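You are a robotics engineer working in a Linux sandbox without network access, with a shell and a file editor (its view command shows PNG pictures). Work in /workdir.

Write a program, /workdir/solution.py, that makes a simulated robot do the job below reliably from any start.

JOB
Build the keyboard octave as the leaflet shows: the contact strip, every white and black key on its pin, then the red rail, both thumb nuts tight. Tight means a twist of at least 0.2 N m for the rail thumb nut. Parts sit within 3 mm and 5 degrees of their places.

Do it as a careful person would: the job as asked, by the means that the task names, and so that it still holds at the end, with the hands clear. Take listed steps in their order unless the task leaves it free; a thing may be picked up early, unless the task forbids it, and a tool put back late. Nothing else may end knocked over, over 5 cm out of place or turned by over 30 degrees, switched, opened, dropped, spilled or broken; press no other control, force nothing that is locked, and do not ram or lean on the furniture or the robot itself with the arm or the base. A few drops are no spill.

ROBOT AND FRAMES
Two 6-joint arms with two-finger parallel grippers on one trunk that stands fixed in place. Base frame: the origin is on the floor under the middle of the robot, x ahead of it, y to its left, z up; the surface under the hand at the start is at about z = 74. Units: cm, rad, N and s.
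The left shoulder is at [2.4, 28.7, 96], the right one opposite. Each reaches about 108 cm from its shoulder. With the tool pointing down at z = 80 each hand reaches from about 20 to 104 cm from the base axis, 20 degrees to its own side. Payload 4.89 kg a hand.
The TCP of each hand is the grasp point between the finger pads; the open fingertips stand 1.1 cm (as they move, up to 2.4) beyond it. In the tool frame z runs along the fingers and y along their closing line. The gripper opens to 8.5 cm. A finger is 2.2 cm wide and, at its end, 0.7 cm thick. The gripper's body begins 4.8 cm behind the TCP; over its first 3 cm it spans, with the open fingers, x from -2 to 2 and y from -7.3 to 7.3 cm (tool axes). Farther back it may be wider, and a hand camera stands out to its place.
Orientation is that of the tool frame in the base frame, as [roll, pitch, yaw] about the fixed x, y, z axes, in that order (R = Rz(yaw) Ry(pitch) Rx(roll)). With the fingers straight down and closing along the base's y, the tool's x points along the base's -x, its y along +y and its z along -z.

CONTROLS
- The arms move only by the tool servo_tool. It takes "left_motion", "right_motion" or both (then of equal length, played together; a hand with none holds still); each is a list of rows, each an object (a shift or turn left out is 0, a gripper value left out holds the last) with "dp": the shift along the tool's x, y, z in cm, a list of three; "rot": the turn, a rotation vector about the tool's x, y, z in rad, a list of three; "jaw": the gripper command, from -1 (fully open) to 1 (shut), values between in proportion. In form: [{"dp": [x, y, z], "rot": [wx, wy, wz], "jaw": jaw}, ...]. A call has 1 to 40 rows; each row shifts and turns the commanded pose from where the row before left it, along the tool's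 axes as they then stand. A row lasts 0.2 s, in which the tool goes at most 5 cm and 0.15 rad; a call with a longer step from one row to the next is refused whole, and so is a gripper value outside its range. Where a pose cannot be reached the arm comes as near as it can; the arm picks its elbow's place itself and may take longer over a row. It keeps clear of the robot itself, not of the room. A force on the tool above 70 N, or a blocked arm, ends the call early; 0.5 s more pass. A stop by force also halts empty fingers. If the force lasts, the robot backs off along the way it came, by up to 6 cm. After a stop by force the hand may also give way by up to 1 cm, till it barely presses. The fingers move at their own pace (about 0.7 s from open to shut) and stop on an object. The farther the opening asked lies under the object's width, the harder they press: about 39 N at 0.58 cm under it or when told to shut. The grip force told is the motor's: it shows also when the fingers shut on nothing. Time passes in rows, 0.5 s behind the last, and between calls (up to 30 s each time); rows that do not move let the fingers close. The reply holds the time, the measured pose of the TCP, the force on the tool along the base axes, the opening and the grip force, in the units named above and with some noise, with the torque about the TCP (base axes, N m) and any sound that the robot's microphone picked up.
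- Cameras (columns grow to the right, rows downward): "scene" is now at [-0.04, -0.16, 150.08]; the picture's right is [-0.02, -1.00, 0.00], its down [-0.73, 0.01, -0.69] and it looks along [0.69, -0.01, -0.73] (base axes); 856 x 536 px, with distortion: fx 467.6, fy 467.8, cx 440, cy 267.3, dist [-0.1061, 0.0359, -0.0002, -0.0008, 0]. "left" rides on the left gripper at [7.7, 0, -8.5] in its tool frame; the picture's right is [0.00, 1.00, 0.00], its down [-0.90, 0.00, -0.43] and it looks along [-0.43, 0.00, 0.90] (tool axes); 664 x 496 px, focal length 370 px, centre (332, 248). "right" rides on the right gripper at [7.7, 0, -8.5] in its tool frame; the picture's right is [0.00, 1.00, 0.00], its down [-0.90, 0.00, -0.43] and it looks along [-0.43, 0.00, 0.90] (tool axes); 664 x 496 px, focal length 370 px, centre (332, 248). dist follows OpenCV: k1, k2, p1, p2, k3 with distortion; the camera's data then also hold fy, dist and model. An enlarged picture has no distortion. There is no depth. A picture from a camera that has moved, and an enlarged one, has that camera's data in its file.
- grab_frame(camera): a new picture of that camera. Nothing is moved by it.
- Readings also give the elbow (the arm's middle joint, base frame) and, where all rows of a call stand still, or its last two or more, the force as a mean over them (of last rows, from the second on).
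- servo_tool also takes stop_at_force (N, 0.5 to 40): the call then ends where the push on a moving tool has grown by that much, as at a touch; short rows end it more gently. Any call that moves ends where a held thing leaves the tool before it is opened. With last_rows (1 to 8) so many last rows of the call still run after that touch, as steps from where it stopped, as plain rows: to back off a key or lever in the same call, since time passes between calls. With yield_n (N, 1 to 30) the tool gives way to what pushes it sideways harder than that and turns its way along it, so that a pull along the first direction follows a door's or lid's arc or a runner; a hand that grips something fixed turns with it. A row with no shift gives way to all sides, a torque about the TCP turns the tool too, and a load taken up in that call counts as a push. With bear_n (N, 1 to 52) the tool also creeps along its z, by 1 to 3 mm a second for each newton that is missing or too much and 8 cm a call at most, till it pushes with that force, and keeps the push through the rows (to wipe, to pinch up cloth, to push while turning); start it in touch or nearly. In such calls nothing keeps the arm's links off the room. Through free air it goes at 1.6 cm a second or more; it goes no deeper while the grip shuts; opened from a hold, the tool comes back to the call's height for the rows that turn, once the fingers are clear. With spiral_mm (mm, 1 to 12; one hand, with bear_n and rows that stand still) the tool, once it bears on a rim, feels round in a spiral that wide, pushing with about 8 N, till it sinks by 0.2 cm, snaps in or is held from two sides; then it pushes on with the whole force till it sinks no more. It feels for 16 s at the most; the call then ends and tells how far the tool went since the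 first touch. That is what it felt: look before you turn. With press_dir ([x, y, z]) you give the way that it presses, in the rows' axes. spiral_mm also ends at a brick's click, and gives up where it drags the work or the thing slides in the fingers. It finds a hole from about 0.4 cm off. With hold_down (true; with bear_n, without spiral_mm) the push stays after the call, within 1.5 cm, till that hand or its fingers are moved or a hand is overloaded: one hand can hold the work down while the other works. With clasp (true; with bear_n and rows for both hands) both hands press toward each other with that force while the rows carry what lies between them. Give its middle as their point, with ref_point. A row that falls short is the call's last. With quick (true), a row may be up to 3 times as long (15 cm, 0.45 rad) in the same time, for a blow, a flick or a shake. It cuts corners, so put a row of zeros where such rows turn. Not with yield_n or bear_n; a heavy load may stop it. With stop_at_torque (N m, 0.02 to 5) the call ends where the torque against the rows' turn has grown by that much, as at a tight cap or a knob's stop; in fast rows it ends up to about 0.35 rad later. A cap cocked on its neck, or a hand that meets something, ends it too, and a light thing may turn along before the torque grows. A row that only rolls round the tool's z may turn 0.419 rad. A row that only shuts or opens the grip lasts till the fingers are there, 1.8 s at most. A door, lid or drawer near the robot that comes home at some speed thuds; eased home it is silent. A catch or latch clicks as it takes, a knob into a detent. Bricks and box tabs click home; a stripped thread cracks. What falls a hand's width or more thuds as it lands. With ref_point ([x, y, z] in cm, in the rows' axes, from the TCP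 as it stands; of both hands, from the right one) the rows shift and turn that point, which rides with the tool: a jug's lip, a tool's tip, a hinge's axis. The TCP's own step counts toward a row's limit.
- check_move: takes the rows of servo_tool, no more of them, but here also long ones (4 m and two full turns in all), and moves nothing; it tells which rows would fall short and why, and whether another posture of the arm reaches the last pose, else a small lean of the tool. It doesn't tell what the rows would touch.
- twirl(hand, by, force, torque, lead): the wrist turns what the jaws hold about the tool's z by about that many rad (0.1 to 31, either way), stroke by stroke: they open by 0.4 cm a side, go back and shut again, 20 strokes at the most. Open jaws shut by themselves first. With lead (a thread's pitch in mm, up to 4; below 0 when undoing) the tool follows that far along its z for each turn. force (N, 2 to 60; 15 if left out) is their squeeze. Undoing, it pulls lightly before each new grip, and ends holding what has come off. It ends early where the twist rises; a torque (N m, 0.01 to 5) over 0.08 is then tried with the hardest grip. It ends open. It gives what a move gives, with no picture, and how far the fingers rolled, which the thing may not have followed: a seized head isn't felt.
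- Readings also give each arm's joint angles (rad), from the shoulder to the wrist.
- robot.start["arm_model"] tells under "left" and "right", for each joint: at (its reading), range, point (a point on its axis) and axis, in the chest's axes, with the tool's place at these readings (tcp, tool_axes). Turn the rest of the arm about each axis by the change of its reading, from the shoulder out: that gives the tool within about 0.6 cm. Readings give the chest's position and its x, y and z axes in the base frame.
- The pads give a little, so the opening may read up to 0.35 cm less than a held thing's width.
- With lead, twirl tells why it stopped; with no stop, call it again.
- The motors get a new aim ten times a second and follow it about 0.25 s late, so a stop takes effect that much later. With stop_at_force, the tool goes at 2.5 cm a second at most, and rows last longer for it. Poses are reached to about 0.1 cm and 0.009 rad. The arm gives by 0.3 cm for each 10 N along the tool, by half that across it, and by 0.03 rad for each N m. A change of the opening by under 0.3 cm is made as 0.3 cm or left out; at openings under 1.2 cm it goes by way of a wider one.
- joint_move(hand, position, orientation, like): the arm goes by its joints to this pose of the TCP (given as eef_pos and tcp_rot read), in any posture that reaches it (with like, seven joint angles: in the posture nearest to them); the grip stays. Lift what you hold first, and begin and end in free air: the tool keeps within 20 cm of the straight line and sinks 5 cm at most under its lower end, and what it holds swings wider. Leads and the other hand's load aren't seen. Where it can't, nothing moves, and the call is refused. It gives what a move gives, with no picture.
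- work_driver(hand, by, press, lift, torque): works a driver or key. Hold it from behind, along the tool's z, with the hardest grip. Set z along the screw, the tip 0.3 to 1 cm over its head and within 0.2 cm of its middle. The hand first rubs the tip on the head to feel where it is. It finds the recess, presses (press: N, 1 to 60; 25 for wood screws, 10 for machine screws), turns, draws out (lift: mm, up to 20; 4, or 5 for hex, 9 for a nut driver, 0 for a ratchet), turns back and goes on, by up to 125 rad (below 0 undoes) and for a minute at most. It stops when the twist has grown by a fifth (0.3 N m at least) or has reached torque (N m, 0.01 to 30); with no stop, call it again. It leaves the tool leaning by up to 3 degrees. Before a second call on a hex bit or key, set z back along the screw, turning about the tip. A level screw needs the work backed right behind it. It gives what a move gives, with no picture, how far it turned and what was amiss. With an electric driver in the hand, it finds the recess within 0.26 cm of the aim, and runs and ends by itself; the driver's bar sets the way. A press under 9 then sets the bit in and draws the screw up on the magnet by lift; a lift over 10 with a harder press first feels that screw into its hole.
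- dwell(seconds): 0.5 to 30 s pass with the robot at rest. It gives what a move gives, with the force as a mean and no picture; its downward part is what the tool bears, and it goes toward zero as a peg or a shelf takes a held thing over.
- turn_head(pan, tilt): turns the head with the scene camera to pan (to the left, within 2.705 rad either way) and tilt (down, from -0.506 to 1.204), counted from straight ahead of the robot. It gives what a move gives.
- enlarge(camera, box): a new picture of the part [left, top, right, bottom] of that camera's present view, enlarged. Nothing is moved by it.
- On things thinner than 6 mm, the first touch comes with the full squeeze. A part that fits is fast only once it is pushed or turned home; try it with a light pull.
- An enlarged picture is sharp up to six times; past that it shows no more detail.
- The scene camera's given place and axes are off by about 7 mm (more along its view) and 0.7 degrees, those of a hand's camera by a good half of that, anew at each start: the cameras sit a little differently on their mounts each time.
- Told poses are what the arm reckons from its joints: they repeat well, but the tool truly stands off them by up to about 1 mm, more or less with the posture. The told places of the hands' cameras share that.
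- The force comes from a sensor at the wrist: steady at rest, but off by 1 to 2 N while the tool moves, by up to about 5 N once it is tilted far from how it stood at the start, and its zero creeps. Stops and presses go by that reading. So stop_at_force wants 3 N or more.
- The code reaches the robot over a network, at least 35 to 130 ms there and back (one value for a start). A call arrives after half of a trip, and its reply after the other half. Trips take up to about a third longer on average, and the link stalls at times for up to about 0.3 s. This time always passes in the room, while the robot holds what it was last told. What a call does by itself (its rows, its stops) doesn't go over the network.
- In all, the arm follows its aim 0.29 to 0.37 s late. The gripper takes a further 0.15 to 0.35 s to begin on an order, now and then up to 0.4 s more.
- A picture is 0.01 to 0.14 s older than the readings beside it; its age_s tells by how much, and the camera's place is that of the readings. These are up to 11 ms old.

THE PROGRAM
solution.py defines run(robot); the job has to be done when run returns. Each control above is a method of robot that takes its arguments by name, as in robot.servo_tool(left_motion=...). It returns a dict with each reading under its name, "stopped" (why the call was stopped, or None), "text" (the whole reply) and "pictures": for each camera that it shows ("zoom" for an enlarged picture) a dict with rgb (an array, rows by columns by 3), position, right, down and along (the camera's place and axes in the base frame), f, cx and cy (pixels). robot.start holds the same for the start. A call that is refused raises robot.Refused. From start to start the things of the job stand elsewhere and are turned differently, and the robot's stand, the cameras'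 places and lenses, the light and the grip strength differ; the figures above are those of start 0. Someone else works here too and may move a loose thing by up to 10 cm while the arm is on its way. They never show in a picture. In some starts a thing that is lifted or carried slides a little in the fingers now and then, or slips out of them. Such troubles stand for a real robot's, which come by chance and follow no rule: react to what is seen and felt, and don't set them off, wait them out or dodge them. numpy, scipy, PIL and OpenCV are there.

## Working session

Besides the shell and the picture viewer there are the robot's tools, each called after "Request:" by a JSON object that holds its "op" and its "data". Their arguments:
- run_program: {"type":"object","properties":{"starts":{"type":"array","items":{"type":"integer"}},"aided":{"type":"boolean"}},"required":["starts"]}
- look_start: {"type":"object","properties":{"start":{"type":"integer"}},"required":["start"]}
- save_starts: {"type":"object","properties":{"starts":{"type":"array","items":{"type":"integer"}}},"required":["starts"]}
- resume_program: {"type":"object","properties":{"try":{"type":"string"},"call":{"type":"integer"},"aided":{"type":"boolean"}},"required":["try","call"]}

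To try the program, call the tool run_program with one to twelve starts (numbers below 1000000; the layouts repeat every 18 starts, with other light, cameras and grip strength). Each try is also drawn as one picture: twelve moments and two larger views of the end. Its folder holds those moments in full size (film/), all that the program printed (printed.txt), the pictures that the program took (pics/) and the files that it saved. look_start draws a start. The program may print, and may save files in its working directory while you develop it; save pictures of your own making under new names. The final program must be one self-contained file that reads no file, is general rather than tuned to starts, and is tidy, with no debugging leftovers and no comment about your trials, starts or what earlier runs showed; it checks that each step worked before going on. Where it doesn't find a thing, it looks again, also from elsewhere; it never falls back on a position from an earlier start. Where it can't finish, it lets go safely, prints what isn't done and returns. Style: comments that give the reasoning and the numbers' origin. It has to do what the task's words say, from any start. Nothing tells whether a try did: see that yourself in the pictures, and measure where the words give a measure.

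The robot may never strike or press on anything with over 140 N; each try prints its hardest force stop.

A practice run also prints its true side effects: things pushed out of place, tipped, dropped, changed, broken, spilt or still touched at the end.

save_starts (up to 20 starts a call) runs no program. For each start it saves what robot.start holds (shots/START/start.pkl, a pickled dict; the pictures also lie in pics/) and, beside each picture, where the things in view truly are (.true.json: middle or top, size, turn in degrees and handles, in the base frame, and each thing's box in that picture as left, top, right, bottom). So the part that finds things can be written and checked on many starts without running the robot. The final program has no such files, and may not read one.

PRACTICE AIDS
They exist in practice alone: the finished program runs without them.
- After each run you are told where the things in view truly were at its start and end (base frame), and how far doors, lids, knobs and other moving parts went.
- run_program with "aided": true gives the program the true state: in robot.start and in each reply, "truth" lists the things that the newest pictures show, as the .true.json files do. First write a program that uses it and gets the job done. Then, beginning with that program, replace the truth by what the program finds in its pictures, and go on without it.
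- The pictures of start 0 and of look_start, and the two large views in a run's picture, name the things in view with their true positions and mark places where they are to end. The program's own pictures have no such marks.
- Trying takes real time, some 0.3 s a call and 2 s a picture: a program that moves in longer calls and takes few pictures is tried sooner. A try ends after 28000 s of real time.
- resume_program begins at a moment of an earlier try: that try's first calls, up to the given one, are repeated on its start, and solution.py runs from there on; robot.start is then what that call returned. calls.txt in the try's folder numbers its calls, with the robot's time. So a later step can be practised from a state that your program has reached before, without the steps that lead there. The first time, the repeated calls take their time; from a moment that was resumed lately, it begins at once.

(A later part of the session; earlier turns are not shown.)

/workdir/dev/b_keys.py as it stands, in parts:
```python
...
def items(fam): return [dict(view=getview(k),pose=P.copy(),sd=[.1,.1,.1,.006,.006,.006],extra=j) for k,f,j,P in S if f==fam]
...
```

Request:
{"op": "run_program", "data": {"starts": [1015,1016,1017,1018,1019,1020,1021,1022,1023,1024,1025,1026], "aided": false}}

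```text
start 1015: the program ran to its end; ended at 1248 s after 557 calls; force stops 0; side effects: none; picture: runs/026_start1015/film.png
truly, at the start (base frame, cm): contact strip middle [85.0, 24.5, 76.6], turned -90.0 degrees; red hinge rail middle [91.0, 24.5, 76.5], turned -90.0 degrees; right notched white key middle [72.0, 32.5, 76.0], turned -87.0 degrees; twice notched white key middle [72.0, -23.5, 76.0], turned -92.0 degrees; left notched white key middle [57.5, -0.8, 75.0], turned 70.0 degrees; right notched white key middle [72.0, -29.0, 76.0], turned -88.0 degrees; twice notched white key middle [72.0, 27.0, 76.0], turned -92.0 degrees; twice notched white key middle [69.2, -16.1, 76.0], turned 95.0 degrees; left notched white key middle [72.0, 21.5, 76.0], turned -88.0 degrees; loose black key middle [90.5, -39.9, 76.5], turned 102.0 degrees; loose black key middle [86.5, -20.0, 76.5], turned 90.0 degrees; loose black key middle [97.8, -8.7, 75.4], turned 174.0 degrees; loose black key middle [91.7, -33.7, 76.5], turned 105.0 degrees; loose black key middle [89.5, -27.9, 76.5], turned 88.0 degrees; rail thumb nut middle [69.0, -35.5, 75.7], turned -90.0 degrees; rail thumb nut middle [76.0, -35.5, 75.7], turned -90.0 degrees
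truly, at the end (base frame, cm): contact strip middle [82.5, -1.0, 76.2], turned 90.0 degrees; red hinge rail middle [87.3, -1.1, 79.0], turned 90.0 degrees; right notched white key middle [80.9, 6.1, 77.6], turned -90.0 degrees; twice notched white key middle [80.8, -3.4, 77.6], turned -90.0 degrees; left notched white key middle [80.8, -8.1, 77.6], turned -90.0 degrees; right notched white key middle [80.8, -1.0, 77.6], turned -90.0 degrees; twice notched white key middle [80.8, 3.7, 77.6], turned -91.0 degrees; twice notched white key middle [80.8, -5.8, 77.6], turned -90.0 degrees; left notched white key middle [80.8, 1.3, 77.6], turned -90.0 degrees; loose black key middle [83.2, -4.6, 78.1], turned -90.0 degrees; loose black key middle [83.2, 2.5, 78.1], turned -90.0 degrees; loose black key middle [83.2, -2.2, 78.1], turned -91.0 degrees; loose black key middle [83.3, -6.9, 78.1], turned -90.0 degrees; loose black key middle [83.3, 4.9, 78.1], turned -91.0 degrees; rail thumb nut middle [87.4, 9.0, 80.1], turned -94.0 degrees; rail thumb nut middle [87.3, -11.0, 80.1], turned -92.0 degrees
The left thumb nut is tight at 0.46 N m.
The right thumb nut is tight at 0.37 N m.
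The octave is built and both nuts are tight.

start 1016: the program ran to its end; ended at 1184 s after 547 calls; force stops 0; side effects: none; picture: runs/026_start1016/film.png
truly, at the start (base frame, cm): contact strip middle [90.0, 19.5, 76.6], turned -90.0 degrees; red hinge rail middle [96.0, 19.5, 76.5], turned -90.0 degrees; right notched white key middle [77.0, 27.5, 76.0], turned -87.0 degrees; twice notched white key middle [77.0, -28.5, 76.0], turned -92.0 degrees; left notched white key middle [66.0, 9.9, 75.9], turned -112.0 degrees; right notched white key middle [77.0, -34.0, 76.0], turned -88.0 degrees; twice notched white key middle [77.0, 22.0, 76.0], turned -92.0 degrees; twice notched white key middle [63.9, -2.7, 75.7], turned -126.0 degrees; left notched white key middle [77.0, 16.5, 76.0], turned -88.0 degrees; loose black key middle [98.0, -14.5, 76.5], turned 8.0 degrees; loose black key middle [71.9, -22.6, 76.5], turned -56.0 degrees; loose black key middle [96.5, -26.6, 76.5], turned 60.0 degrees; loose black key middle [98.0, -48.6, 76.1], turned -157.0 degrees; loose black key middle [93.5, -40.5, 76.5], turned -88.0 degrees; rail thumb nut middle [74.0, -40.5, 75.7], turned -90.0 degrees; rail thumb nut middle [81.0, -40.5, 75.7], turned -90.0 degrees
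truly, at the end (base frame, cm): contact strip middle [87.7, -5.9, 76.2], turned 90.0 degrees; red hinge rail middle [92.5, -5.9, 79.0], turned -90.0 degrees; right notched white key middle [86.0, 1.1, 77.6], turned -90.0 degrees; twice notched white key middle [85.9, -10.7, 77.6], turned -90.0 degrees; left notched white key middle [86.0, -13.1, 77.6], turned -90.0 degrees; right notched white key middle [86.0, -6.0, 77.6], turned -90.0 degrees; twice notched white key middle [85.9, -8.4, 77.6], turned -90.0 degrees; twice notched white key middle [86.0, -1.3, 77.6], turned -90.0 degrees; left notched white key middle [86.0, -3.7, 77.6], turned -90.0 degrees; loose black key middle [88.5, -11.9, 78.1], turned -89.0 degrees; loose black key middle [88.4, -9.5, 78.1], turned -90.0 degrees; loose black key middle [88.4, -7.2, 78.1], turned -89.0 degrees; loose black key middle [88.4, -0.1, 78.1], turned -89.0 degrees; loose black key middle [88.4, -2.4, 78.1], turned -90.0 degrees; rail thumb nut middle [92.4, 4.0, 80.1], turned -62.0 degrees; rail thumb nut middle [92.5, -16.0, 80.1], turned -97.0 degrees
The left thumb nut is tight at 0.39 N m.
The right thumb nut is tight at 0.31 N m.
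The octave is built and both nuts are tight.

start 1017: the program ran to its end; ended at 1091 s after 495 calls; force stops 0; side effects: none; picture: runs/026_start1017/film.png
truly, at the start (base frame, cm): contact strip middle [85.0, 34.5, 76.6], turned -90.0 degrees; red hinge rail middle [91.0, 34.5, 76.5], turned -90.0 degrees; right notched white key middle [72.0, 42.5, 76.0], turned -87.0 degrees; twice notched white key middle [63.4, -8.0, 76.0], turned -75.0 degrees; left notched white key middle [59.8, 9.3, 75.8], turned -107.0 degrees; right notched white key middle [72.0, -19.0, 76.0], turned -88.0 degrees; twice notched white key middle [72.0, 37.0, 76.0], turned -92.0 degrees; twice notched white key middle [87.1, -32.7, 74.9], turned 91.0 degrees; left notched white key middle [62.8, 21.0, 76.0], turned 48.0 degrees; loose black key middle [79.2, -6.7, 76.5], turned 97.0 degrees; loose black key middle [94.4, 17.3, 76.5], turned 179.0 degrees; loose black key middle [64.3, -33.7, 75.4], turned -96.0 degrees; loose black key middle [92.6, -20.3, 76.5], turned -72.0 degrees; loose black key middle [92.2, -10.0, 76.5], turned 13.0 degrees; rail thumb nut middle [69.0, -25.5, 75.7], turned -90.0 degrees; rail thumb nut middle [76.0, -25.5, 75.7], turned -90.0 degrees
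truly, at the end (base frame, cm): contact strip middle [82.7, 8.9, 76.2], turned -90.0 degrees; red hinge rail middle [87.4, 8.9, 79.0], turned -90.0 degrees; right notched white key middle [81.0, 16.1, 77.6], turned -90.0 degrees; twice notched white key middle [80.9, 4.3, 77.6], turned -90.0 degrees; left notched white key middle [81.0, 11.3, 77.6], turned -90.0 degrees; right notched white key middle [80.9, 9.0, 77.6], turned -90.0 degrees; twice notched white key middle [81.0, 13.7, 77.6], turned -90.0 degrees; twice notched white key middle [81.0, 6.6, 77.6], turned -90.0 degrees; left notched white key middle [81.0, 1.9, 77.6], turned -90.0 degrees; loose black key middle [83.4, 3.1, 78.1], turned -90.0 degrees; loose black key middle [83.5, 14.9, 78.1], turned -90.0 degrees; loose black key middle [83.4, 12.5, 78.1], turned -90.0 degrees; loose black key middle [83.3, 7.8, 78.1], turned -90.0 degrees; loose black key middle [83.5, 5.5, 78.1], turned -90.0 degrees; rail thumb nut middle [87.5, 19.0, 80.1], turned -113.0 degrees; rail thumb nut middle [87.4, -1.0, 80.1], turned -117.0 degrees
The left thumb nut is tight at 0.36 N m.
The right thumb nut is tight at 0.60 N m.
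The octave is built and both nuts are tight.

start 1018: the program ran to its end; ended at 1273 s after 579 calls; force stops 0; side effects: none; picture: runs/026_start1018/film.png
truly, at the start (base frame, cm): contact strip middle [90.0, 24.5, 76.6], turned -90.0 degrees; red hinge rail middle [96.0, 24.5, 76.5], turned -90.0 degrees; right notched white key middle [77.0, 32.5, 76.0], turned -87.0 degrees; twice notched white key middle [77.0, -23.5, 76.0], turned -92.0 degrees; left notched white key middle [77.0, 16.0, 76.0], turned -93.0 degrees; right notched white key middle [77.0, -29.0, 76.0], turned -88.0 degrees; twice notched white key middle [77.0, 27.0, 76.0], turned -92.0 degrees; twice notched white key middle [65.2, -9.6, 75.7], turned -148.0 degrees; left notched white key middle [77.0, 21.5, 76.0], turned -88.0 degrees; loose black key middle [81.4, -44.4, 75.4], turned -131.0 degrees; loose black key middle [93.5, -22.0, 76.5], turned -92.0 degrees; loose black key middle [93.5, -26.5, 76.5], turned -89.0 degrees; loose black key middle [100.9, -14.2, 76.5], turned -25.0 degrees; loose black key middle [95.9, -44.2, 75.4], turned -127.0 degrees; rail thumb nut middle [74.0, -35.5, 75.7], turned -90.0 degrees; rail thumb nut middle [81.0, -35.5, 75.7], turned -90.0 degrees
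truly, at the end (base frame, cm): contact strip middle [87.6, -1.0, 76.2], turned 90.0 degrees; red hinge rail middle [92.4, -1.1, 79.0], turned -90.0 degrees; right notched white key middle [86.0, 6.1, 77.6], turned -90.0 degrees; twice notched white key middle [85.9, -3.4, 77.6], turned -90.0 degrees; left notched white key middle [85.9, 1.3, 77.6], turned -90.0 degrees; right notched white key middle [86.0, -1.0, 77.6], turned -90.0 degrees; twice notched white key middle [85.9, 3.6, 77.6], turned -90.0 degrees; twice notched white key middle [86.0, -5.7, 77.6], turned -90.0 degrees; left notched white key middle [85.9, -8.1, 77.6], turned -90.0 degrees; loose black key middle [88.3, 2.5, 78.1], turned -90.0 degrees; loose black key middle [88.3, -4.5, 78.1], turned -90.0 degrees; loose black key middle [88.3, -2.2, 78.1], turned -90.0 degrees; loose black key middle [88.3, -6.9, 78.1], turned -90.0 degrees; loose black key middle [88.4, 4.9, 78.1], turned -90.0 degrees; rail thumb nut middle [92.4, 9.0, 80.1], turned -84.0 degrees; rail thumb nut middle [92.4, -11.0, 80.1], turned -76.0 degrees
The left thumb nut is tight at 0.40 N m.
The right thumb nut is tight at 0.33 N m.
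The octave is built and both nuts are tight.

start 1019: the program ran to its end; ended at 1164 s after 529 calls; force stops 0; side effects: none; picture: runs/026_start1019/film.png
truly, at the start (base frame, cm): contact strip middle [85.0, 29.5, 76.6], turned -90.0 degrees; red hinge rail middle [91.0, 29.5, 76.5], turned -90.0 degrees; right notched white key middle [72.0, 37.5, 76.0], turned -87.0 degrees; twice notched white key middle [72.0, -18.5, 76.0], turned -92.0 degrees; left notched white key middle [59.8, 11.2, 75.7], turned 52.0 degrees; right notched white key middle [72.0, -24.0, 76.0], turned -88.0 degrees; twice notched white key middle [72.0, 32.0, 76.0], turned -92.0 degrees; twice notched white key middle [59.7, -34.2, 74.9], turned -13.0 degrees; left notched white key middle [72.0, 26.5, 76.0], turned -88.0 degrees; loose black key middle [77.8, -12.0, 76.5], turned 95.0 degrees; loose black key middle [88.5, -17.0, 76.5], turned -92.0 degrees; loose black key middle [98.5, -34.2, 74.6], turned 138.0 degrees; loose black key middle [90.0, -24.2, 76.5], turned 131.0 degrees; loose black key middle [81.6, -39.1, 75.4], turned -63.0 degrees; rail thumb nut middle [69.0, -30.5, 75.7], turned -90.0 degrees; rail thumb nut middle [76.0, -30.5, 75.7], turned -90.0 degrees
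truly, at the end (base frame, cm): contact strip middle [82.6, 4.0, 76.2], turned -90.0 degrees; red hinge rail middle [87.3, 4.0, 79.0], turned 90.0 degrees; right notched white key middle [80.9, 11.1, 77.6], turned -90.0 degrees; twice notched white key middle [80.9, -0.7, 77.6], turned -90.0 degrees; left notched white key middle [80.9, 6.3, 77.6], turned -90.0 degrees; right notched white key middle [80.9, 4.0, 77.6], turned -90.0 degrees; twice notched white key middle [80.9, 8.7, 77.6], turned -90.0 degrees; twice notched white key middle [80.8, 1.6, 77.6], turned -90.0 degrees; left notched white key middle [81.0, -3.1, 77.6], turned -90.0 degrees; loose black key middle [83.4, -1.9, 78.1], turned -89.0 degrees; loose black key middle [83.3, 0.5, 78.1], turned -90.0 degrees; loose black key middle [83.3, 9.9, 78.1], turned -90.0 degrees; loose black key middle [83.4, 2.8, 78.1], turned -90.0 degrees; loose black key middle [83.4, 7.5, 78.1], turned -90.0 degrees; rail thumb nut middle [87.3, 14.0, 80.1], turned -103.0 degrees; rail thumb nut middle [87.4, -6.0, 80.1], turned -86.0 degrees
The left thumb nut is tight at 0.35 N m.
The right thumb nut is tight at 0.34 N m.
The octave is built and both nuts are tight.

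start 1020: the program ran to its end; ended at 1136 s after 512 calls; force stops 0; side effects: none; picture: runs/026_start1020/film.png
truly, at the start (base frame, cm): contact strip middle [85.0, 24.5, 76.6], turned -90.0 degrees; red hinge rail middle [91.0, 24.5, 76.5], turned -90.0 degrees; right notched white key middle [72.0, 32.5, 76.0], turned -87.0 degrees; twice notched white key middle [72.0, -23.5, 76.0], turned -92.0 degrees; left notched white key middle [58.3, -5.9, 75.6], turned -48.0 degrees; right notched white key middle [72.0, -29.0, 76.0], turned -88.0 degrees; twice notched white key middle [72.0, 27.0, 76.0], turned -92.0 degrees; twice notched white key middle [66.9, -17.6, 76.0], turned -84.0 degrees; left notched white key middle [58.8, 14.9, 75.1], turned -92.0 degrees; loose black key middle [89.4, -16.7, 76.5], turned -85.0 degrees; loose black key middle [88.5, -22.0, 76.5], turned -92.0 degrees; loose black key middle [88.4, -26.5, 76.5], turned -89.0 degrees; loose black key middle [93.9, -36.8, 76.5], turned 155.0 degrees; loose black key middle [88.5, -44.7, 75.4], turned 92.0 degrees; rail thumb nut middle [69.0, -35.5, 75.7], turned -90.0 degrees; rail thumb nut middle [76.0, -35.5, 75.7], turned -90.0 degrees
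truly, at the end (base frame, cm): contact strip middle [82.6, -1.0, 76.2], turned 90.0 degrees; red hinge rail middle [87.4, -1.0, 79.0], turned 90.0 degrees; right notched white key middle [81.0, 6.0, 77.6], turned -90.0 degrees; twice notched white key middle [80.9, -3.4, 77.6], turned -90.0 degrees; left notched white key middle [81.0, -8.1, 77.6], turned -90.0 degrees; right notched white key middle [80.9, -1.0, 77.6], turned -90.0 degrees; twice notched white key middle [80.9, 3.6, 77.6], turned -90.0 degrees; twice notched white key middle [80.9, -5.8, 77.6], turned -90.0 degrees; left notched white key middle [81.0, 1.3, 77.6], turned -90.0 degrees; loose black key middle [83.3, -6.9, 78.1], turned -90.0 degrees; loose black key middle [83.3, -4.6, 78.1], turned -90.0 degrees; loose black key middle [83.3, -2.2, 78.1], turned -89.0 degrees; loose black key middle [83.4, 2.5, 78.1], turned -90.0 degrees; loose black key middle [83.3, 4.8, 78.1], turned -90.0 degrees; rail thumb nut middle [87.4, 9.0, 80.1], turned -98.0 degrees; rail thumb nut middle [87.4, -11.0, 80.1], turned -81.0 degrees
The left thumb nut is tight at 0.34 N m.
The right thumb nut is tight at 0.33 N m.
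The octave is built and both nuts are tight.

start 1021: the program ran to its end; ended at 1350 s after 608 calls; force stops 0; side effects: none; picture: runs/026_start1021/film.png
truly, at the start (base frame, cm): contact strip middle [85.0, 34.5, 76.6], turned -90.0 degrees; red hinge rail middle [91.0, 34.5, 76.5], turned -90.0 degrees; right notched white key middle [72.0, 42.5, 76.0], turned -87.0 degrees; twice notched white key middle [72.0, -13.5, 76.0], turned -92.0 degrees; left notched white key middle [62.5, 26.3, 76.0], turned -108.0 degrees; right notched white key middle [72.0, -19.0, 76.0], turned -88.0 degrees; twice notched white key middle [72.0, 37.0, 76.0], turned -92.0 degrees; twice notched white key middle [60.0, 7.8, 75.8], turned -122.0 degrees; left notched white key middle [70.9, 50.3, 74.9], turned 87.0 degrees; loose black key middle [59.9, -19.5, 75.4], turned -16.0 degrees; loose black key middle [94.2, -7.0, 76.5], turned -172.0 degrees; loose black key middle [78.5, -32.2, 75.4], turned -93.0 degrees; loose black key middle [90.7, -34.8, 75.4], turned -88.0 degrees; loose black key middle [94.8, -26.3, 76.5], turned 1.0 degrees; rail thumb nut middle [69.0, -25.5, 75.7], turned -90.0 degrees; rail thumb nut middle [76.0, -25.5, 75.7], turned -90.0 degrees
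truly, at the end (base frame, cm): contact strip middle [82.8, 9.0, 76.2], turned -90.0 degrees; red hinge rail middle [87.6, 8.9, 79.0], turned 90.0 degrees; right notched white key middle [81.1, 16.0, 77.6], turned -90.0 degrees; twice notched white key middle [81.0, 4.2, 77.6], turned -90.0 degrees; left notched white key middle [81.0, 1.8, 77.6], turned -90.0 degrees; right notched white key middle [81.1, 8.9, 77.6], turned -90.0 degrees; twice notched white key middle [81.1, 13.6, 77.6], turned -90.0 degrees; twice notched white key middle [81.0, 6.6, 77.6], turned -90.0 degrees; left notched white key middle [81.0, 11.2, 77.6], turned -90.0 degrees; loose black key middle [83.5, 5.4, 78.1], turned -90.0 degrees; loose black key middle [83.5, 3.0, 78.1], turned -90.0 degrees; loose black key middle [83.5, 12.5, 78.1], turned -90.0 degrees; loose black key middle [83.5, 14.8, 78.1], turned -90.0 degrees; loose black key middle [83.5, 7.7, 78.1], turned -90.0 degrees; rail thumb nut middle [87.6, 18.9, 80.1], turned -96.0 degrees; rail thumb nut middle [87.5, -1.1, 80.1], turned -88.0 degrees
Setback: the left arm did not arrive: stopped in row 3 (left hand): the held thing left the tool; the commanded pose is now the measured one
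Setback: a white key is not where it was
Setback: the left arm did not arrive: stopped in row 3 (left hand): the held thing left the tool; the commanded pose is now the measured one
The left thumb nut is tight at 0.33 N m.
The right thumb nut is tight at 0.33 N m.
The octave is built and both nuts are tight.

start 1022: the program ran to its end; ended at 1535 s after 643 calls; force stops 0; side effects: none; picture: runs/026_start1022/film.png
truly, at the start (base frame, cm): contact strip middle [90.0, 24.5, 76.6], turned -90.0 degrees; red hinge rail middle [96.0, 24.5, 76.5], turned -90.0 degrees; right notched white key middle [77.0, 32.5, 76.0], turned -87.0 degrees; twice notched white key middle [77.0, -23.5, 76.0], turned -92.0 degrees; left notched white key middle [65.8, 3.4, 75.8], turned 63.0 degrees; right notched white key middle [77.0, -29.0, 76.0], turned -88.0 degrees; twice notched white key middle [77.0, 27.0, 76.0], turned -92.0 degrees; twice notched white key middle [68.0, -12.6, 76.0], turned 116.0 degrees; left notched white key middle [77.0, 21.5, 76.0], turned -88.0 degrees; loose black key middle [103.1, -29.5, 76.2], turned 66.0 degrees; loose black key middle [93.5, -22.0, 76.5], turned -92.0 degrees; loose black key middle [103.1, -9.2, 74.6], turned 158.0 degrees; loose black key middle [89.2, -43.8, 75.4], turned 118.0 degrees; loose black key middle [91.4, -30.5, 76.5], turned 158.0 degrees; rail thumb nut middle [74.0, -35.5, 75.7], turned -90.0 degrees; rail thumb nut middle [81.0, -35.5, 75.7], turned -90.0 degrees
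truly, at the end (base frame, cm): contact strip middle [87.6, -1.2, 76.2], turned 90.0 degrees; red hinge rail middle [92.3, -1.3, 79.0], turned -91.0 degrees; right notched white key middle [86.0, 6.0, 77.6], turned -90.0 degrees; twice notched white key middle [85.9, -3.5, 77.6], turned -90.0 degrees; left notched white key middle [85.9, -8.2, 77.6], turned -90.0 degrees; right notched white key middle [85.9, -1.1, 77.6], turned -90.0 degrees; twice notched white key middle [85.9, 3.6, 77.6], turned -90.0 degrees; twice notched white key middle [85.8, -5.9, 77.6], turned -90.0 degrees; left notched white key middle [85.9, 1.2, 77.6], turned -90.0 degrees; loose black key middle [88.3, 2.3, 78.1], turned -90.0 degrees; loose black key middle [88.3, -7.1, 78.1], turned -90.0 degrees; loose black key middle [88.4, 4.8, 78.1], turned -91.0 degrees; loose black key middle [88.3, -2.3, 78.1], turned -91.0 degrees; loose black key middle [88.3, -4.7, 78.1], turned -91.0 degrees; rail thumb nut middle [92.4, 8.8, 80.1], turned -81.0 degrees; rail thumb nut middle [92.3, -11.2, 80.1], turned -109.0 degrees
Setback: the fingers missed a white key
The left thumb nut is tight at 0.33 N m.
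The right thumb nut is tight at 0.38 N m.
The octave is built and both nuts are tight.

start 1023: the program ran to its end; ended at 1296 s after 590 calls; force stops 0; side effects: none; picture: runs/026_start1023/film.png
truly, at the start (base frame, cm): contact strip middle [85.0, 34.5, 76.6], turned -90.0 degrees; red hinge rail middle [91.0, 34.5, 76.5], turned -90.0 degrees; right notched white key middle [72.0, 42.5, 76.0], turned -87.0 degrees; twice notched white key middle [72.0, -13.5, 76.0], turned -92.0 degrees; left notched white key middle [97.0, 37.5, 75.6], turned -171.0 degrees; right notched white key middle [72.0, -19.0, 76.0], turned -88.0 degrees; twice notched white key middle [72.0, 37.0, 76.0], turned -92.0 degrees; twice notched white key middle [60.2, 4.3, 75.8], turned -121.0 degrees; left notched white key middle [72.0, 31.5, 76.0], turned -88.0 degrees; loose black key middle [97.3, -28.3, 75.4], turned 2.0 degrees; loose black key middle [98.2, -5.4, 74.6], turned 2.0 degrees; loose black key middle [61.2, -14.5, 75.4], turned -180.0 degrees; loose black key middle [89.1, -5.4, 76.5], turned -83.0 degrees; loose black key middle [90.3, -33.7, 75.4], turned 117.0 degrees; rail thumb nut middle [69.0, -25.5, 75.7], turned -90.0 degrees; rail thumb nut middle [76.0, -25.5, 75.7], turned -90.0 degrees
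truly, at the end (base frame, cm): contact strip middle [82.8, 9.0, 76.2], turned -90.0 degrees; red hinge rail middle [87.6, 8.9, 79.0], turned -90.0 degrees; right notched white key middle [81.1, 16.1, 77.6], turned -90.0 degrees; twice notched white key middle [81.0, 6.6, 77.6], turned -90.0 degrees; left notched white key middle [80.9, 1.9, 77.6], turned -90.0 degrees; right notched white key middle [80.9, 8.9, 77.6], turned -90.0 degrees; twice notched white key middle [81.1, 13.6, 77.6], turned -90.0 degrees; twice notched white key middle [80.9, 4.3, 77.6], turned -90.0 degrees; left notched white key middle [81.1, 11.3, 77.6], turned -90.0 degrees; loose black key middle [83.4, 7.7, 78.1], turned -90.0 degrees; loose black key middle [83.4, 14.8, 78.1], turned -90.0 degrees; loose black key middle [83.4, 5.4, 78.1], turned -90.0 degrees; loose black key middle [83.4, 3.1, 78.1], turned -90.0 degrees; loose black key middle [83.5, 12.5, 78.1], turned -90.0 degrees; rail thumb nut middle [87.5, 18.9, 80.1], turned -88.0 degrees; rail thumb nut middle [87.5, -1.1, 80.1], turned -92.0 degrees
Setback: the fingers missed a thumb nut
The left thumb nut is tight at 0.34 N m.
The right thumb nut is tight at 0.37 N m.
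The octave is built and both nuts are tight.

start 1024: the program ran to its end; ended at 1240 s after 574 calls; force stops 0; side effects: none; picture: runs/026_start1024/film.png
truly, at the start (base frame, cm): contact strip middle [85.0, 34.5, 76.6], turned -90.0 degrees; red hinge rail middle [91.0, 34.5, 76.5], turned -90.0 degrees; right notched white key middle [72.0, 42.5, 76.0], turned -87.0 degrees; twice notched white key middle [72.0, -13.5, 76.0], turned -92.0 degrees; left notched white key middle [62.2, 21.7, 76.0], turned -82.0 degrees; right notched white key middle [72.0, -19.0, 76.0], turned -88.0 degrees; twice notched white key middle [72.0, 37.0, 76.0], turned -92.0 degrees; twice notched white key middle [63.8, -1.8, 76.0], turned 21.0 degrees; left notched white key middle [72.0, 31.5, 76.0], turned -88.0 degrees; loose black key middle [88.5, -7.5, 76.5], turned -88.0 degrees; loose black key middle [70.7, -1.7, 76.5], turned -6.0 degrees; loose black key middle [91.5, -31.9, 76.1], turned 61.0 degrees; loose black key middle [68.2, -32.7, 75.4], turned 77.0 degrees; loose black key middle [97.3, -21.5, 76.3], turned 73.0 degrees; rail thumb nut middle [69.0, -25.5, 75.7], turned -90.0 degrees; rail thumb nut middle [76.0, -25.5, 75.7], turned -90.0 degrees
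truly, at the end (base frame, cm): contact strip middle [82.6, 8.9, 76.2], turned 90.0 degrees; red hinge rail middle [87.5, 8.8, 79.0], turned -91.0 degrees; right notched white key middle [81.0, 16.0, 77.6], turned -90.0 degrees; twice notched white key middle [81.0, 6.5, 77.6], turned -90.0 degrees; left notched white key middle [81.1, 11.2, 77.6], turned -90.0 degrees; right notched white key middle [81.0, 8.9, 77.6], turned -90.0 degrees; twice notched white key middle [81.0, 13.6, 77.6], turned -91.0 degrees; twice notched white key middle [81.0, 4.1, 77.6], turned -90.0 degrees; left notched white key middle [81.0, 1.8, 77.6], turned -90.0 degrees; loose black key middle [83.5, 5.3, 78.1], turned -90.0 degrees; loose black key middle [83.4, 3.0, 78.1], turned -90.0 degrees; loose black key middle [83.5, 14.7, 78.1], turned -90.0 degrees; loose black key middle [83.5, 7.7, 78.1], turned -91.0 degrees; loose black key middle [83.6, 12.4, 78.1], turned -90.0 degrees; rail thumb nut middle [87.6, 18.9, 80.1], turned -97.0 degrees; rail thumb nut middle [87.4, -1.1, 80.1], turned -95.0 degrees
Setback: a black key is not where it was
Setback: the right arm did not arrive: stopped in row 3 (right hand): the held thing left the tool; the commanded pose is now the measured one
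The left thumb nut is tight at 0.39 N m.
The right thumb nut is tight at 0.35 N m.
The octave is built and both nuts are tight.

start 1025: the program ran to its end; ended at 1174 s after 558 calls; force stops 0; side effects: none; picture: runs/026_start1025/film.png
truly, at the start (base frame, cm): contact strip middle [90.0, 34.5, 76.6], turned -90.0 degrees; red hinge rail middle [96.0, 34.5, 76.5], turned -90.0 degrees; right notched white key middle [77.0, 42.5, 76.0], turned -87.0 degrees; twice notched white key middle [77.0, -13.5, 76.0], turned -92.0 degrees; left notched white key middle [77.0, 26.0, 76.0], turned -93.0 degrees; right notched white key middle [77.0, -19.0, 76.0], turned -88.0 degrees; twice notched white key middle [77.0, 37.0, 76.0], turned -92.0 degrees; twice notched white key middle [65.5, 11.2, 74.9], turned 178.0 degrees; left notched white key middle [77.0, 31.5, 76.0], turned -88.0 degrees; loose black key middle [97.8, -2.7, 76.5], turned -8.0 degrees; loose black key middle [93.5, -12.0, 76.5], turned -92.0 degrees; loose black key middle [87.7, -6.9, 76.5], turned 117.0 degrees; loose black key middle [93.0, -23.6, 76.5], turned 162.0 degrees; loose black key middle [98.3, -29.2, 76.5], turned -166.0 degrees; rail thumb nut middle [74.0, -25.5, 75.7], turned -90.0 degrees; rail thumb nut middle [81.0, -25.5, 75.7], turned -90.0 degrees
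truly, at the end (base frame, cm): contact strip middle [87.6, 9.0, 76.2], turned 89.0 degrees; red hinge rail middle [92.5, 8.9, 79.0], turned 90.0 degrees; right notched white key middle [86.0, 16.1, 77.6], turned -90.0 degrees; twice notched white key middle [85.8, 4.2, 77.6], turned -90.0 degrees; left notched white key middle [86.0, 11.3, 77.6], turned -90.0 degrees; right notched white key middle [86.0, 8.9, 77.6], turned -90.0 degrees; twice notched white key middle [85.8, 6.6, 77.6], turned -90.0 degrees; twice notched white key middle [86.0, 13.7, 77.6], turned -90.0 degrees; left notched white key middle [85.8, 1.9, 77.6], turned -90.0 degrees; loose black key middle [88.3, 3.0, 78.1], turned -90.0 degrees; loose black key middle [88.4, 5.4, 78.1], turned -90.0 degrees; loose black key middle [88.5, 14.8, 78.1], turned -90.0 degrees; loose black key middle [88.4, 7.7, 78.1], turned -90.0 degrees; loose black key middle [88.4, 12.4, 78.1], turned -90.0 degrees; rail thumb nut middle [92.5, 18.9, 80.1], turned -108.0 degrees; rail thumb nut middle [92.4, -1.1, 80.1], turned -92.0 degrees
The left thumb nut is tight at 0.57 N m.
The right thumb nut is tight at 0.34 N m.
The octave is built and both nuts are tight.

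start 1026: the program ran to its end; ended at 1124 s after 519 calls; force stops 0; side effects: none; picture: runs/026_start1026/film.png
truly, at the start (base frame, cm): contact strip middle [85.0, 24.5, 76.6], turned -90.0 degrees; red hinge rail middle [91.0, 24.5, 76.5], turned -90.0 degrees; right notched white key middle [72.0, 32.5, 76.0], turned -87.0 degrees; twice notched white key middle [72.0, -23.5, 76.0], turned -92.0 degrees; left notched white key middle [61.3, 0.1, 75.9], turned 72.0 degrees; right notched white key middle [72.0, -29.0, 76.0], turned -88.0 degrees; twice notched white key middle [72.0, 27.0, 76.0], turned -92.0 degrees; twice notched white key middle [67.5, -12.2, 76.0], turned 177.0 degrees; left notched white key middle [63.8, 9.7, 76.0], turned -89.0 degrees; loose black key middle [96.1, -35.0, 76.5], turned -86.0 degrees; loose black key middle [79.1, -44.3, 75.4], turned 49.0 degrees; loose black key middle [59.8, -27.7, 75.4], turned -174.0 degrees; loose black key middle [90.1, -20.1, 76.5], turned 26.0 degrees; loose black key middle [94.5, -42.5, 76.2], turned 33.0 degrees; rail thumb nut middle [69.0, -35.5, 75.7], turned -90.0 degrees; rail thumb nut middle [76.0, -35.5, 75.7], turned -90.0 degrees
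truly, at the end (base frame, cm): contact strip middle [82.8, -1.2, 76.2], turned -90.0 degrees; red hinge rail middle [87.5, -1.1, 79.0], turned 90.0 degrees; right notched white key middle [81.1, 6.0, 77.6], turned -90.0 degrees; twice notched white key middle [81.0, -3.4, 77.6], turned -90.0 degrees; left notched white key middle [81.1, 1.2, 77.6], turned -90.0 degrees; right notched white key middle [81.1, -1.1, 77.6], turned -90.0 degrees; twice notched white key middle [81.1, 3.5, 77.6], turned -90.0 degrees; twice notched white key middle [81.0, -5.9, 77.6], turned -90.0 degrees; left notched white key middle [81.1, -8.2, 77.6], turned -90.0 degrees; loose black key middle [83.5, -4.6, 78.1], turned -90.0 degrees; loose black key middle [83.5, -2.2, 78.1], turned -90.0 degrees; loose black key middle [83.6, -7.1, 78.1], turned -90.0 degrees; loose black key middle [83.5, 4.7, 78.1], turned -90.0 degrees; loose black key middle [83.6, 2.4, 78.1], turned -90.0 degrees; rail thumb nut middle [87.6, 8.9, 80.1], turned -110.0 degrees; rail thumb nut middle [87.5, -11.1, 80.1], turned -113.0 degrees
Setback: the black key A sharp has slid too far in the fingers
The left thumb nut is tight at 0.49 N m.
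The right thumb nut is tight at 0.53 N m.
The octave is built and both nuts are tight.
```

```bash
cd /workdir && md5sum solution.py dev/final_v2.py && ls runs | tail -14 && ls runs/026_start1021 && cat runs/026_start1021/printed.txt && ls runs/026_start1021/film
```

```text
2eed6804554faf9fb1ed6b7f012d40c8  solution.py
2eed6804554faf9fb1ed6b7f012d40c8  dev/final_v2.py
024_start20
025_start20
026_start1015
026_start1016
026_start1017
026_start1018
026_start1019
026_start1020
026_start1021
026_start1022
026_start1023
026_start1024
026_start1025
026_start1026
calls.txt
film
film.png
pics
printed.txt
solution.py
Setback: the left arm did not arrive: stopped in row 3 (left hand): the held thing left the tool; the commanded pose is now the measured one
Setback: a white key is not where it was
Setback: the left arm did not arrive: stopped in row 3 (left hand): the held thing left the tool; the commanded pose is now the measured one
The left thumb nut is tight at 0.33 N m.
The right thumb nut is tight at 0.33 N m.
The octave is built and both nuts are tight.
00_0s.png
01_36s.png
02_61s.png
03_113s.png
04_219s.png
05_332s.png
06_411s.png
07_591s.png
08_808s.png
09_1061s.png
10_1182s.png
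11_1350s.png
```

View /workdir/runs/026_start1021/film.png

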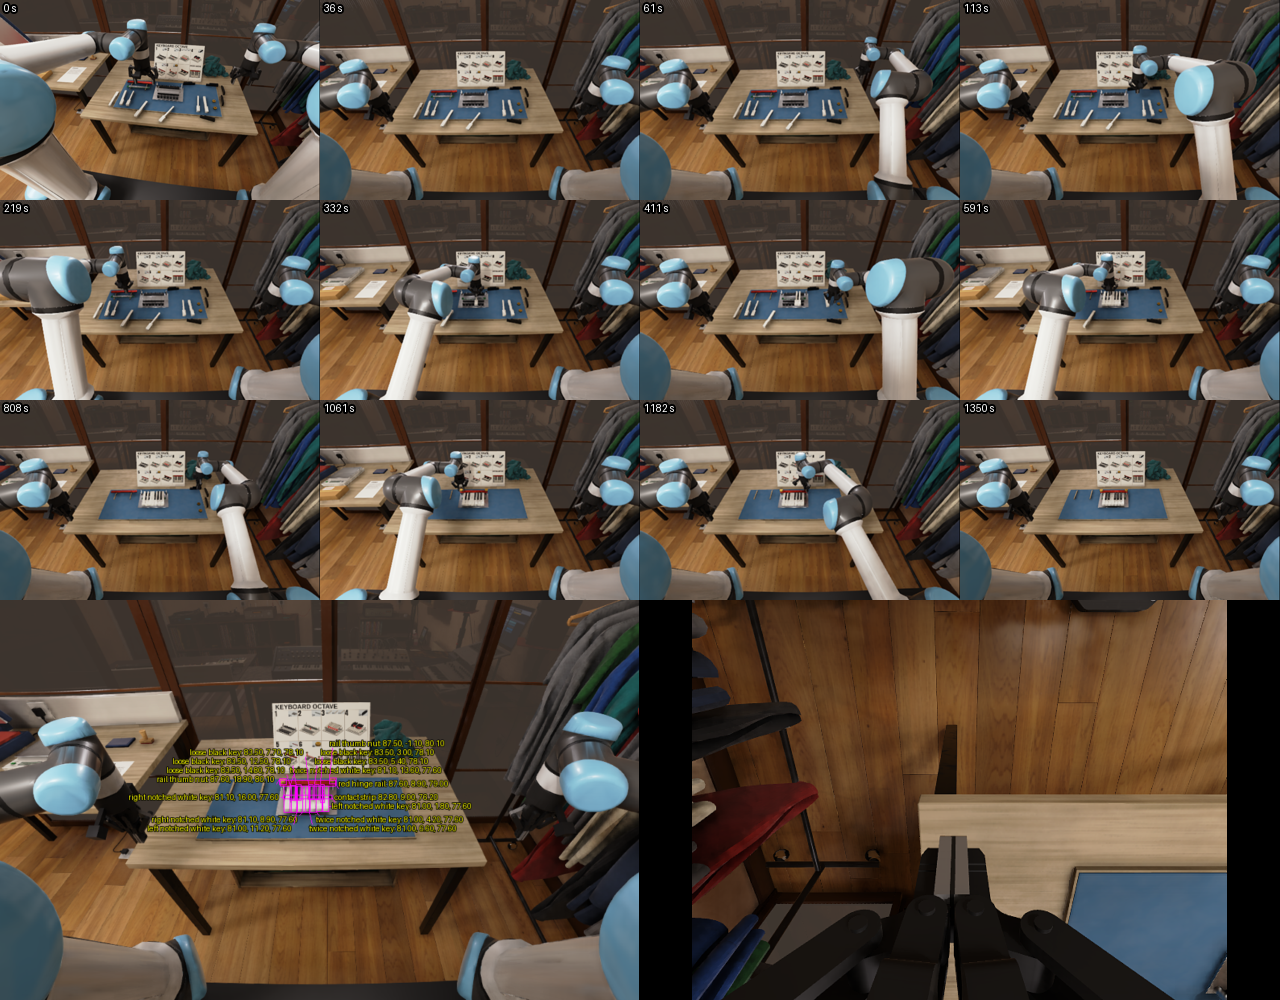

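View /workdir/runs/026_start1022/film.png

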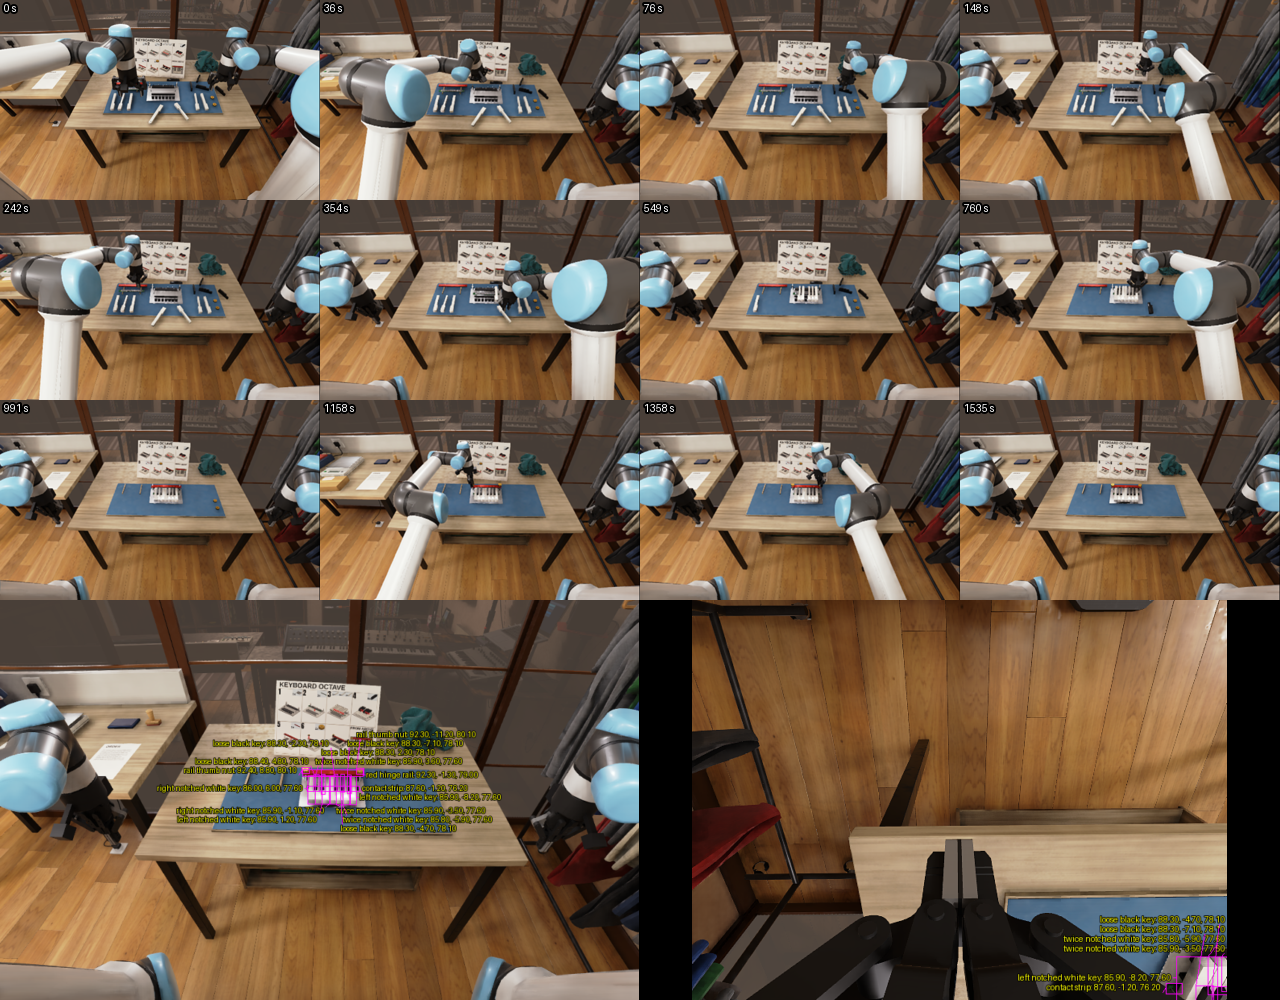

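```bash
cd /workdir && cat > dev/check026.py <<'EOF'
import numpy as np
# true end poses as reported: chassis start centre, strip, rail, whites (kind,x,y,turn), blacks, nuts
D = {
1015:((81,-1),(82.5,-1.0,90),(87.3,-1.1,90),[('r',80.9,6.1,-90),('t',80.8,-3.4,-90),('l',80.8,-8.1,-90),('r',80.8,-1.0,-90),('t',80.8,3.7,-91),('t',80.8,-5.8,-90),('l',80.8,1.3,-90)],[(83.2,-4.6,-90),(83.2,2.5,-90),(83.2,-2.2,-91),(83.3,-6.9,-90),(83.3,4.9,-91)],[(87.4,9.0),(87.3,-11.0)]),
1016:((86,-6),(87.7,-5.9,90),(92.5,-5.9,-90),[('r',86.0,1.1,-90),('t',85.9,-10.7,-90),('l',86.0,-13.1,-90),('r',86.0,-6.0,-90),('t',85.9,-8.4,-90),('t',86.0,-1.3,-90),('l',86.0,-3.7,-90)],[(88.5,-11.9,-89),(88.4,-9.5,-90),(88.4,-7.2,-89),(88.4,-0.1,-89),(88.4,-2.4,-90)],[(92.4,4.0),(92.5,-16.0)]),
1017:((81,9),(82.7,8.9,-90),(87.4,8.9,-90),[('r',81.0,16.1,-90),('t',80.9,4.3,-90),('l',81.0,11.3,-90),('r',80.9,9.0,-90),('t',81.0,13.7,-90),('t',81.0,6.6,-90),('l',81.0,1.9,-90)],[(83.4,3.1,-90),(83.5,14.9,-90),(83.4,12.5,-90),(83.3,7.8,-90),(83.5,5.5,-90)],[(87.5,19.0),(87.4,-1.0)]),
1018:((86,-1),(87.6,-1.0,90),(92.4,-1.1,-90),[('r',86.0,6.1,-90),('t',85.9,-3.4,-90),('l',85.9,1.3,-90),('r',86.0,-1.0,-90),('t',85.9,3.6,-90),('t',86.0,-5.7,-90),('l',85.9,-8.1,-90)],[(88.3,2.5,-90),(88.3,-4.5,-90),(88.3,-2.2,-90),(88.3,-6.9,-90),(88.4,4.9,-90)],[(92.4,9.0),(92.4,-11.0)]),
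1019:((81,4),(82.6,4.0,-90),(87.3,4.0,90),[('r',80.9,11.1,-90),('t',80.9,-0.7,-90),('l',80.9,6.3,-90),('r',80.9,4.0,-90),('t',80.9,8.7,-90),('t',80.8,1.6,-90),('l',81.0,-3.1,-90)],[(83.4,-1.9,-89),(83.3,0.5,-90),(83.3,9.9,-90),(83.4,2.8,-90),(83.4,7.5,-90)],[(87.3,14.0),(87.4,-6.0)]),
1020:((81,-1),(82.6,-1.0,90),(87.4,-1.0,90),[('r',81.0,6.0,-90),('t',80.9,-3.4,-90),('l',81.0,-8.1,-90),('r',80.9,-1.0,-90),('t',80.9,3.6,-90),('t',80.9,-5.8,-90),('l',81.0,1.3,-90)],[(83.3,-6.9,-90),(83.3,-4.6,-90),(83.3,-2.2,-89),(83.4,2.5,-90),(83.3,4.8,-90)],[(87.4,9.0),(87.4,-11.0)]),
1021:((81,9),(82.8,9.0,-90),(87.6,8.9,90),[('r',81.1,16.0,-90),('t',81.0,4.2,-90),('l',81.0,1.8,-90),('r',81.1,8.9,-90),('t',81.1,13.6,-90),('t',81.0,6.6,-90),('l',81.0,11.2,-90)],[(83.5,5.4,-90),(83.5,3.0,-90),(83.5,12.5,-90),(83.5,14.8,-90),(83.5,7.7,-90)],[(87.6,18.9),(87.5,-1.1)]),
1022:((86,-1),(87.6,-1.2,90),(92.3,-1.3,-91),[('r',86.0,6.0,-90),('t',85.9,-3.5,-90),('l',85.9,-8.2,-90),('r',85.9,-1.1,-90),('t',85.9,3.6,-90),('t',85.8,-5.9,-90),('l',85.9,1.2,-90)],[(88.3,2.3,-90),(88.3,-7.1,-90),(88.4,4.8,-91),(88.3,-2.3,-91),(88.3,-4.7,-91)],[(92.4,8.8),(92.3,-11.2)]),
1023:((81,9),(82.8,9.0,-90),(87.6,8.9,-90),[('r',81.1,16.1,-90),('t',81.0,6.6,-90),('l',80.9,1.9,-90),('r',80.9,8.9,-90),('t',81.1,13.6,-90),('t',80.9,4.3,-90),('l',81.1,11.3,-90)],[(83.4,7.7,-90),(83.4,14.8,-90),(83.4,5.4,-90),(83.4,3.1,-90),(83.5,12.5,-90)],[(87.5,18.9),(87.5,-1.1)]),
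1024:((81,9),(82.6,8.9,90),(87.5,8.8,-91),[('r',81.0,16.0,-90),('t',81.0,6.5,-90),('l',81.1,11.2,-90),('r',81.0,8.9,-90),('t',81.0,13.6,-91),('t',81.0,4.1,-90),('l',81.0,1.8,-90)],[(83.5,5.3,-90),(83.4,3.0,-90),(83.5,14.7,-90),(83.5,7.7,-91),(83.6,12.4,-90)],[(87.6,18.9),(87.4,-1.1)]),
1025:((86,9),(87.6,9.0,89),(92.5,8.9,90),[('r',86.0,16.1,-90),('t',85.8,4.2,-90),('l',86.0,11.3,-90),('r',86.0,8.9,-90),('t',85.8,6.6,-90),('t',86.0,13.7,-90),('l',85.8,1.9,-90)],[(88.3,3.0,-90),(88.4,5.4,-90),(88.5,14.8,-90),(88.4,7.7,-90),(88.4,12.4,-90)],[(92.5,18.9),(92.4,-1.1)]),
1026:((81,-1),(82.8,-1.2,-90),(87.5,-1.1,90),[('r',81.1,6.0,-90),('t',81.0,-3.4,-90),('l',81.1,1.2,-90),('r',81.1,-1.1,-90),('t',81.1,3.5,-90),('t',81.0,-5.9,-90),('l',81.1,-8.2,-90)],[(83.5,-4.6,-90),(83.5,-2.2,-90),(83.6,-7.1,-90),(83.5,4.7,-90),(83.6,2.4,-90)],[(87.6,8.9),(87.5,-11.1)]),
}
P=2.357
for s,(c0,strip,rail,W,B,N) in D.items():
    N=np.array(N); u=(N[0]-N[1])/np.linalg.norm(N[0]-N[1]); v=np.array([u[1],-u[0]])
    c=N.mean(0)-6.5*v                       # chassis as its two studs give it
    at=lambda x,y:c+x*v+y*u
    W=sorted(W,key=lambda w:-w[2]); B=sorted(B,key=lambda b:-b[1])
    e=[np.linalg.norm(np.array(strip[:2])-at(1.7,0)),np.linalg.norm(np.array(rail[:2])-at(6.5,0))]
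    e+=[np.linalg.norm(np.array(w[1:3])-at(0,(3-i)*P)) for i,w in enumerate(W)]
    e+=[np.linalg.norm(np.array(b[:2])-at(2.4,k*P)) for b,k in zip(B,(2.5,1.5,-.5,-1.5,-2.5))]
    ang=max(abs(abs(t[-1])-90) for t in [strip,rail,*W,*B])
    print(s,'order',''.join(w[0] for w in W)=='rtlrttl','worst %.1f mm'%(10*max(e)),'turn',ang,'chassis shift %.1f mm'%(10*np.linalg.norm(c-c0)))
EOF
python dev/check026.py
echo; for s in 1021 1024 1026 1022 1023; do echo == $s; grep -n -i -E "left the tool|thud|crack" runs/026_start$s/calls.txt | cut -c1-220; done
echo; grep -c -i -E "thud|crack" runs/026_start*/calls.txt; head -c 900 runs/026_start1021/calls.txt
echo; grep -n -E "open\(|np\.load|pickle|imwrite|\.save\(|truth|start [0-9]|trial|debug" solution.py | head; grep -n "print(" solution.py
```

```text
1015 order True worst 1.2 mm turn 1 chassis shift 1.5 mm
1016 order True worst 1.3 mm turn 1 chassis shift 0.6 mm
1017 order True worst 1.7 mm turn 0 chassis shift 0.6 mm
1018 order True worst 1.1 mm turn 0 chassis shift 1.0 mm
1019 order True worst 1.7 mm turn 1 chassis shift 1.5 mm
1020 order True worst 1.2 mm turn 1 chassis shift 1.0 mm
1021 order True worst 1.1 mm turn 0 chassis shift 0.8 mm
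1022 order True worst 1.5 mm turn 1 chassis shift 2.2 mm
1023 order True worst 1.6 mm turn 0 chassis shift 1.0 mm
1024 order True worst 1.8 mm turn 1 chassis shift 0.4 mm
1025 order True worst 1.4 mm turn 1 chassis shift 0.8 mm
1026 order True worst 2.2 mm turn 0 chassis shift 0.8 mm

== 1021
== 1024
== 1026
== 1022
== 1023

runs/026_start1015/calls.txt:0
runs/026_start1016/calls.txt:0
runs/026_start1017/calls.txt:0
runs/026_start1018/calls.txt:0
runs/026_start1019/calls.txt:0
runs/026_start1020/calls.txt:0
runs/026_start1021/calls.txt:0
runs/026_start1022/calls.txt:0
runs/026_start1023/calls.txt:0
runs/026_start1024/calls.txt:0
runs/026_start1025/calls.txt:0
runs/026_start1026/calls.txt:0
1 1.2 s turn_head
2 1.3 s grab_frame
3 3.7 s servo_tool
4 5.8 s servo_tool
5 5.9 s enlarge
6 7.0 s enlarge
7 10.5 s servo_tool
8 10.6 s grab_frame
9 13.8 s servo_tool
10 18.2 s servo_tool
11 19.3 s servo_tool
12 21.1 s servo_tool
13 21.2 s grab_frame
14 23.1 s servo_tool
15 23.2 s grab_frame
16 25.8 s servo_tool
17 25.8 s grab_frame
18 29.2 s servo_tool
19 29.3 s grab_frame
20 35.7 s servo_tool
21 39.4 s servo_tool
22 39.5 s grab_frame
23 41.2 s servo_tool
24 41.3 s grab_frame
25 43.8 s servo_tool
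26 43.9 s grab_frame
27 47.3 s servo_tool
28 47.4 s grab_frame
29 54.1 s servo_tool
30 54.2 s enlarge
31 58.8 s servo_tool
32 58.9 s grab_frame
33 60.9 s servo_tool
34 61.0 s grab_frame
35 67.3 s servo_tool
36 67.4 s grab_frame
37 69.4 s servo_tool
38 69.5 s grab_frame
39 81.2 s servo_tool
40 81.2 s grab_frame
41 83.0 s servo_tool
42 83.1 s grab_frame
43 90.1 s servo_tool
44 90.2 s grab_frame
4
1405:                print("Looking again:", trouble)
1689:                print(f"The {seat.name} is tight at {twist:.2f} N m.")
1771:                print("Setback:", trouble)
1802:        print("Not done: " + ", ".join(undone) if undone else "The octave is built and both nuts are tight.")
```

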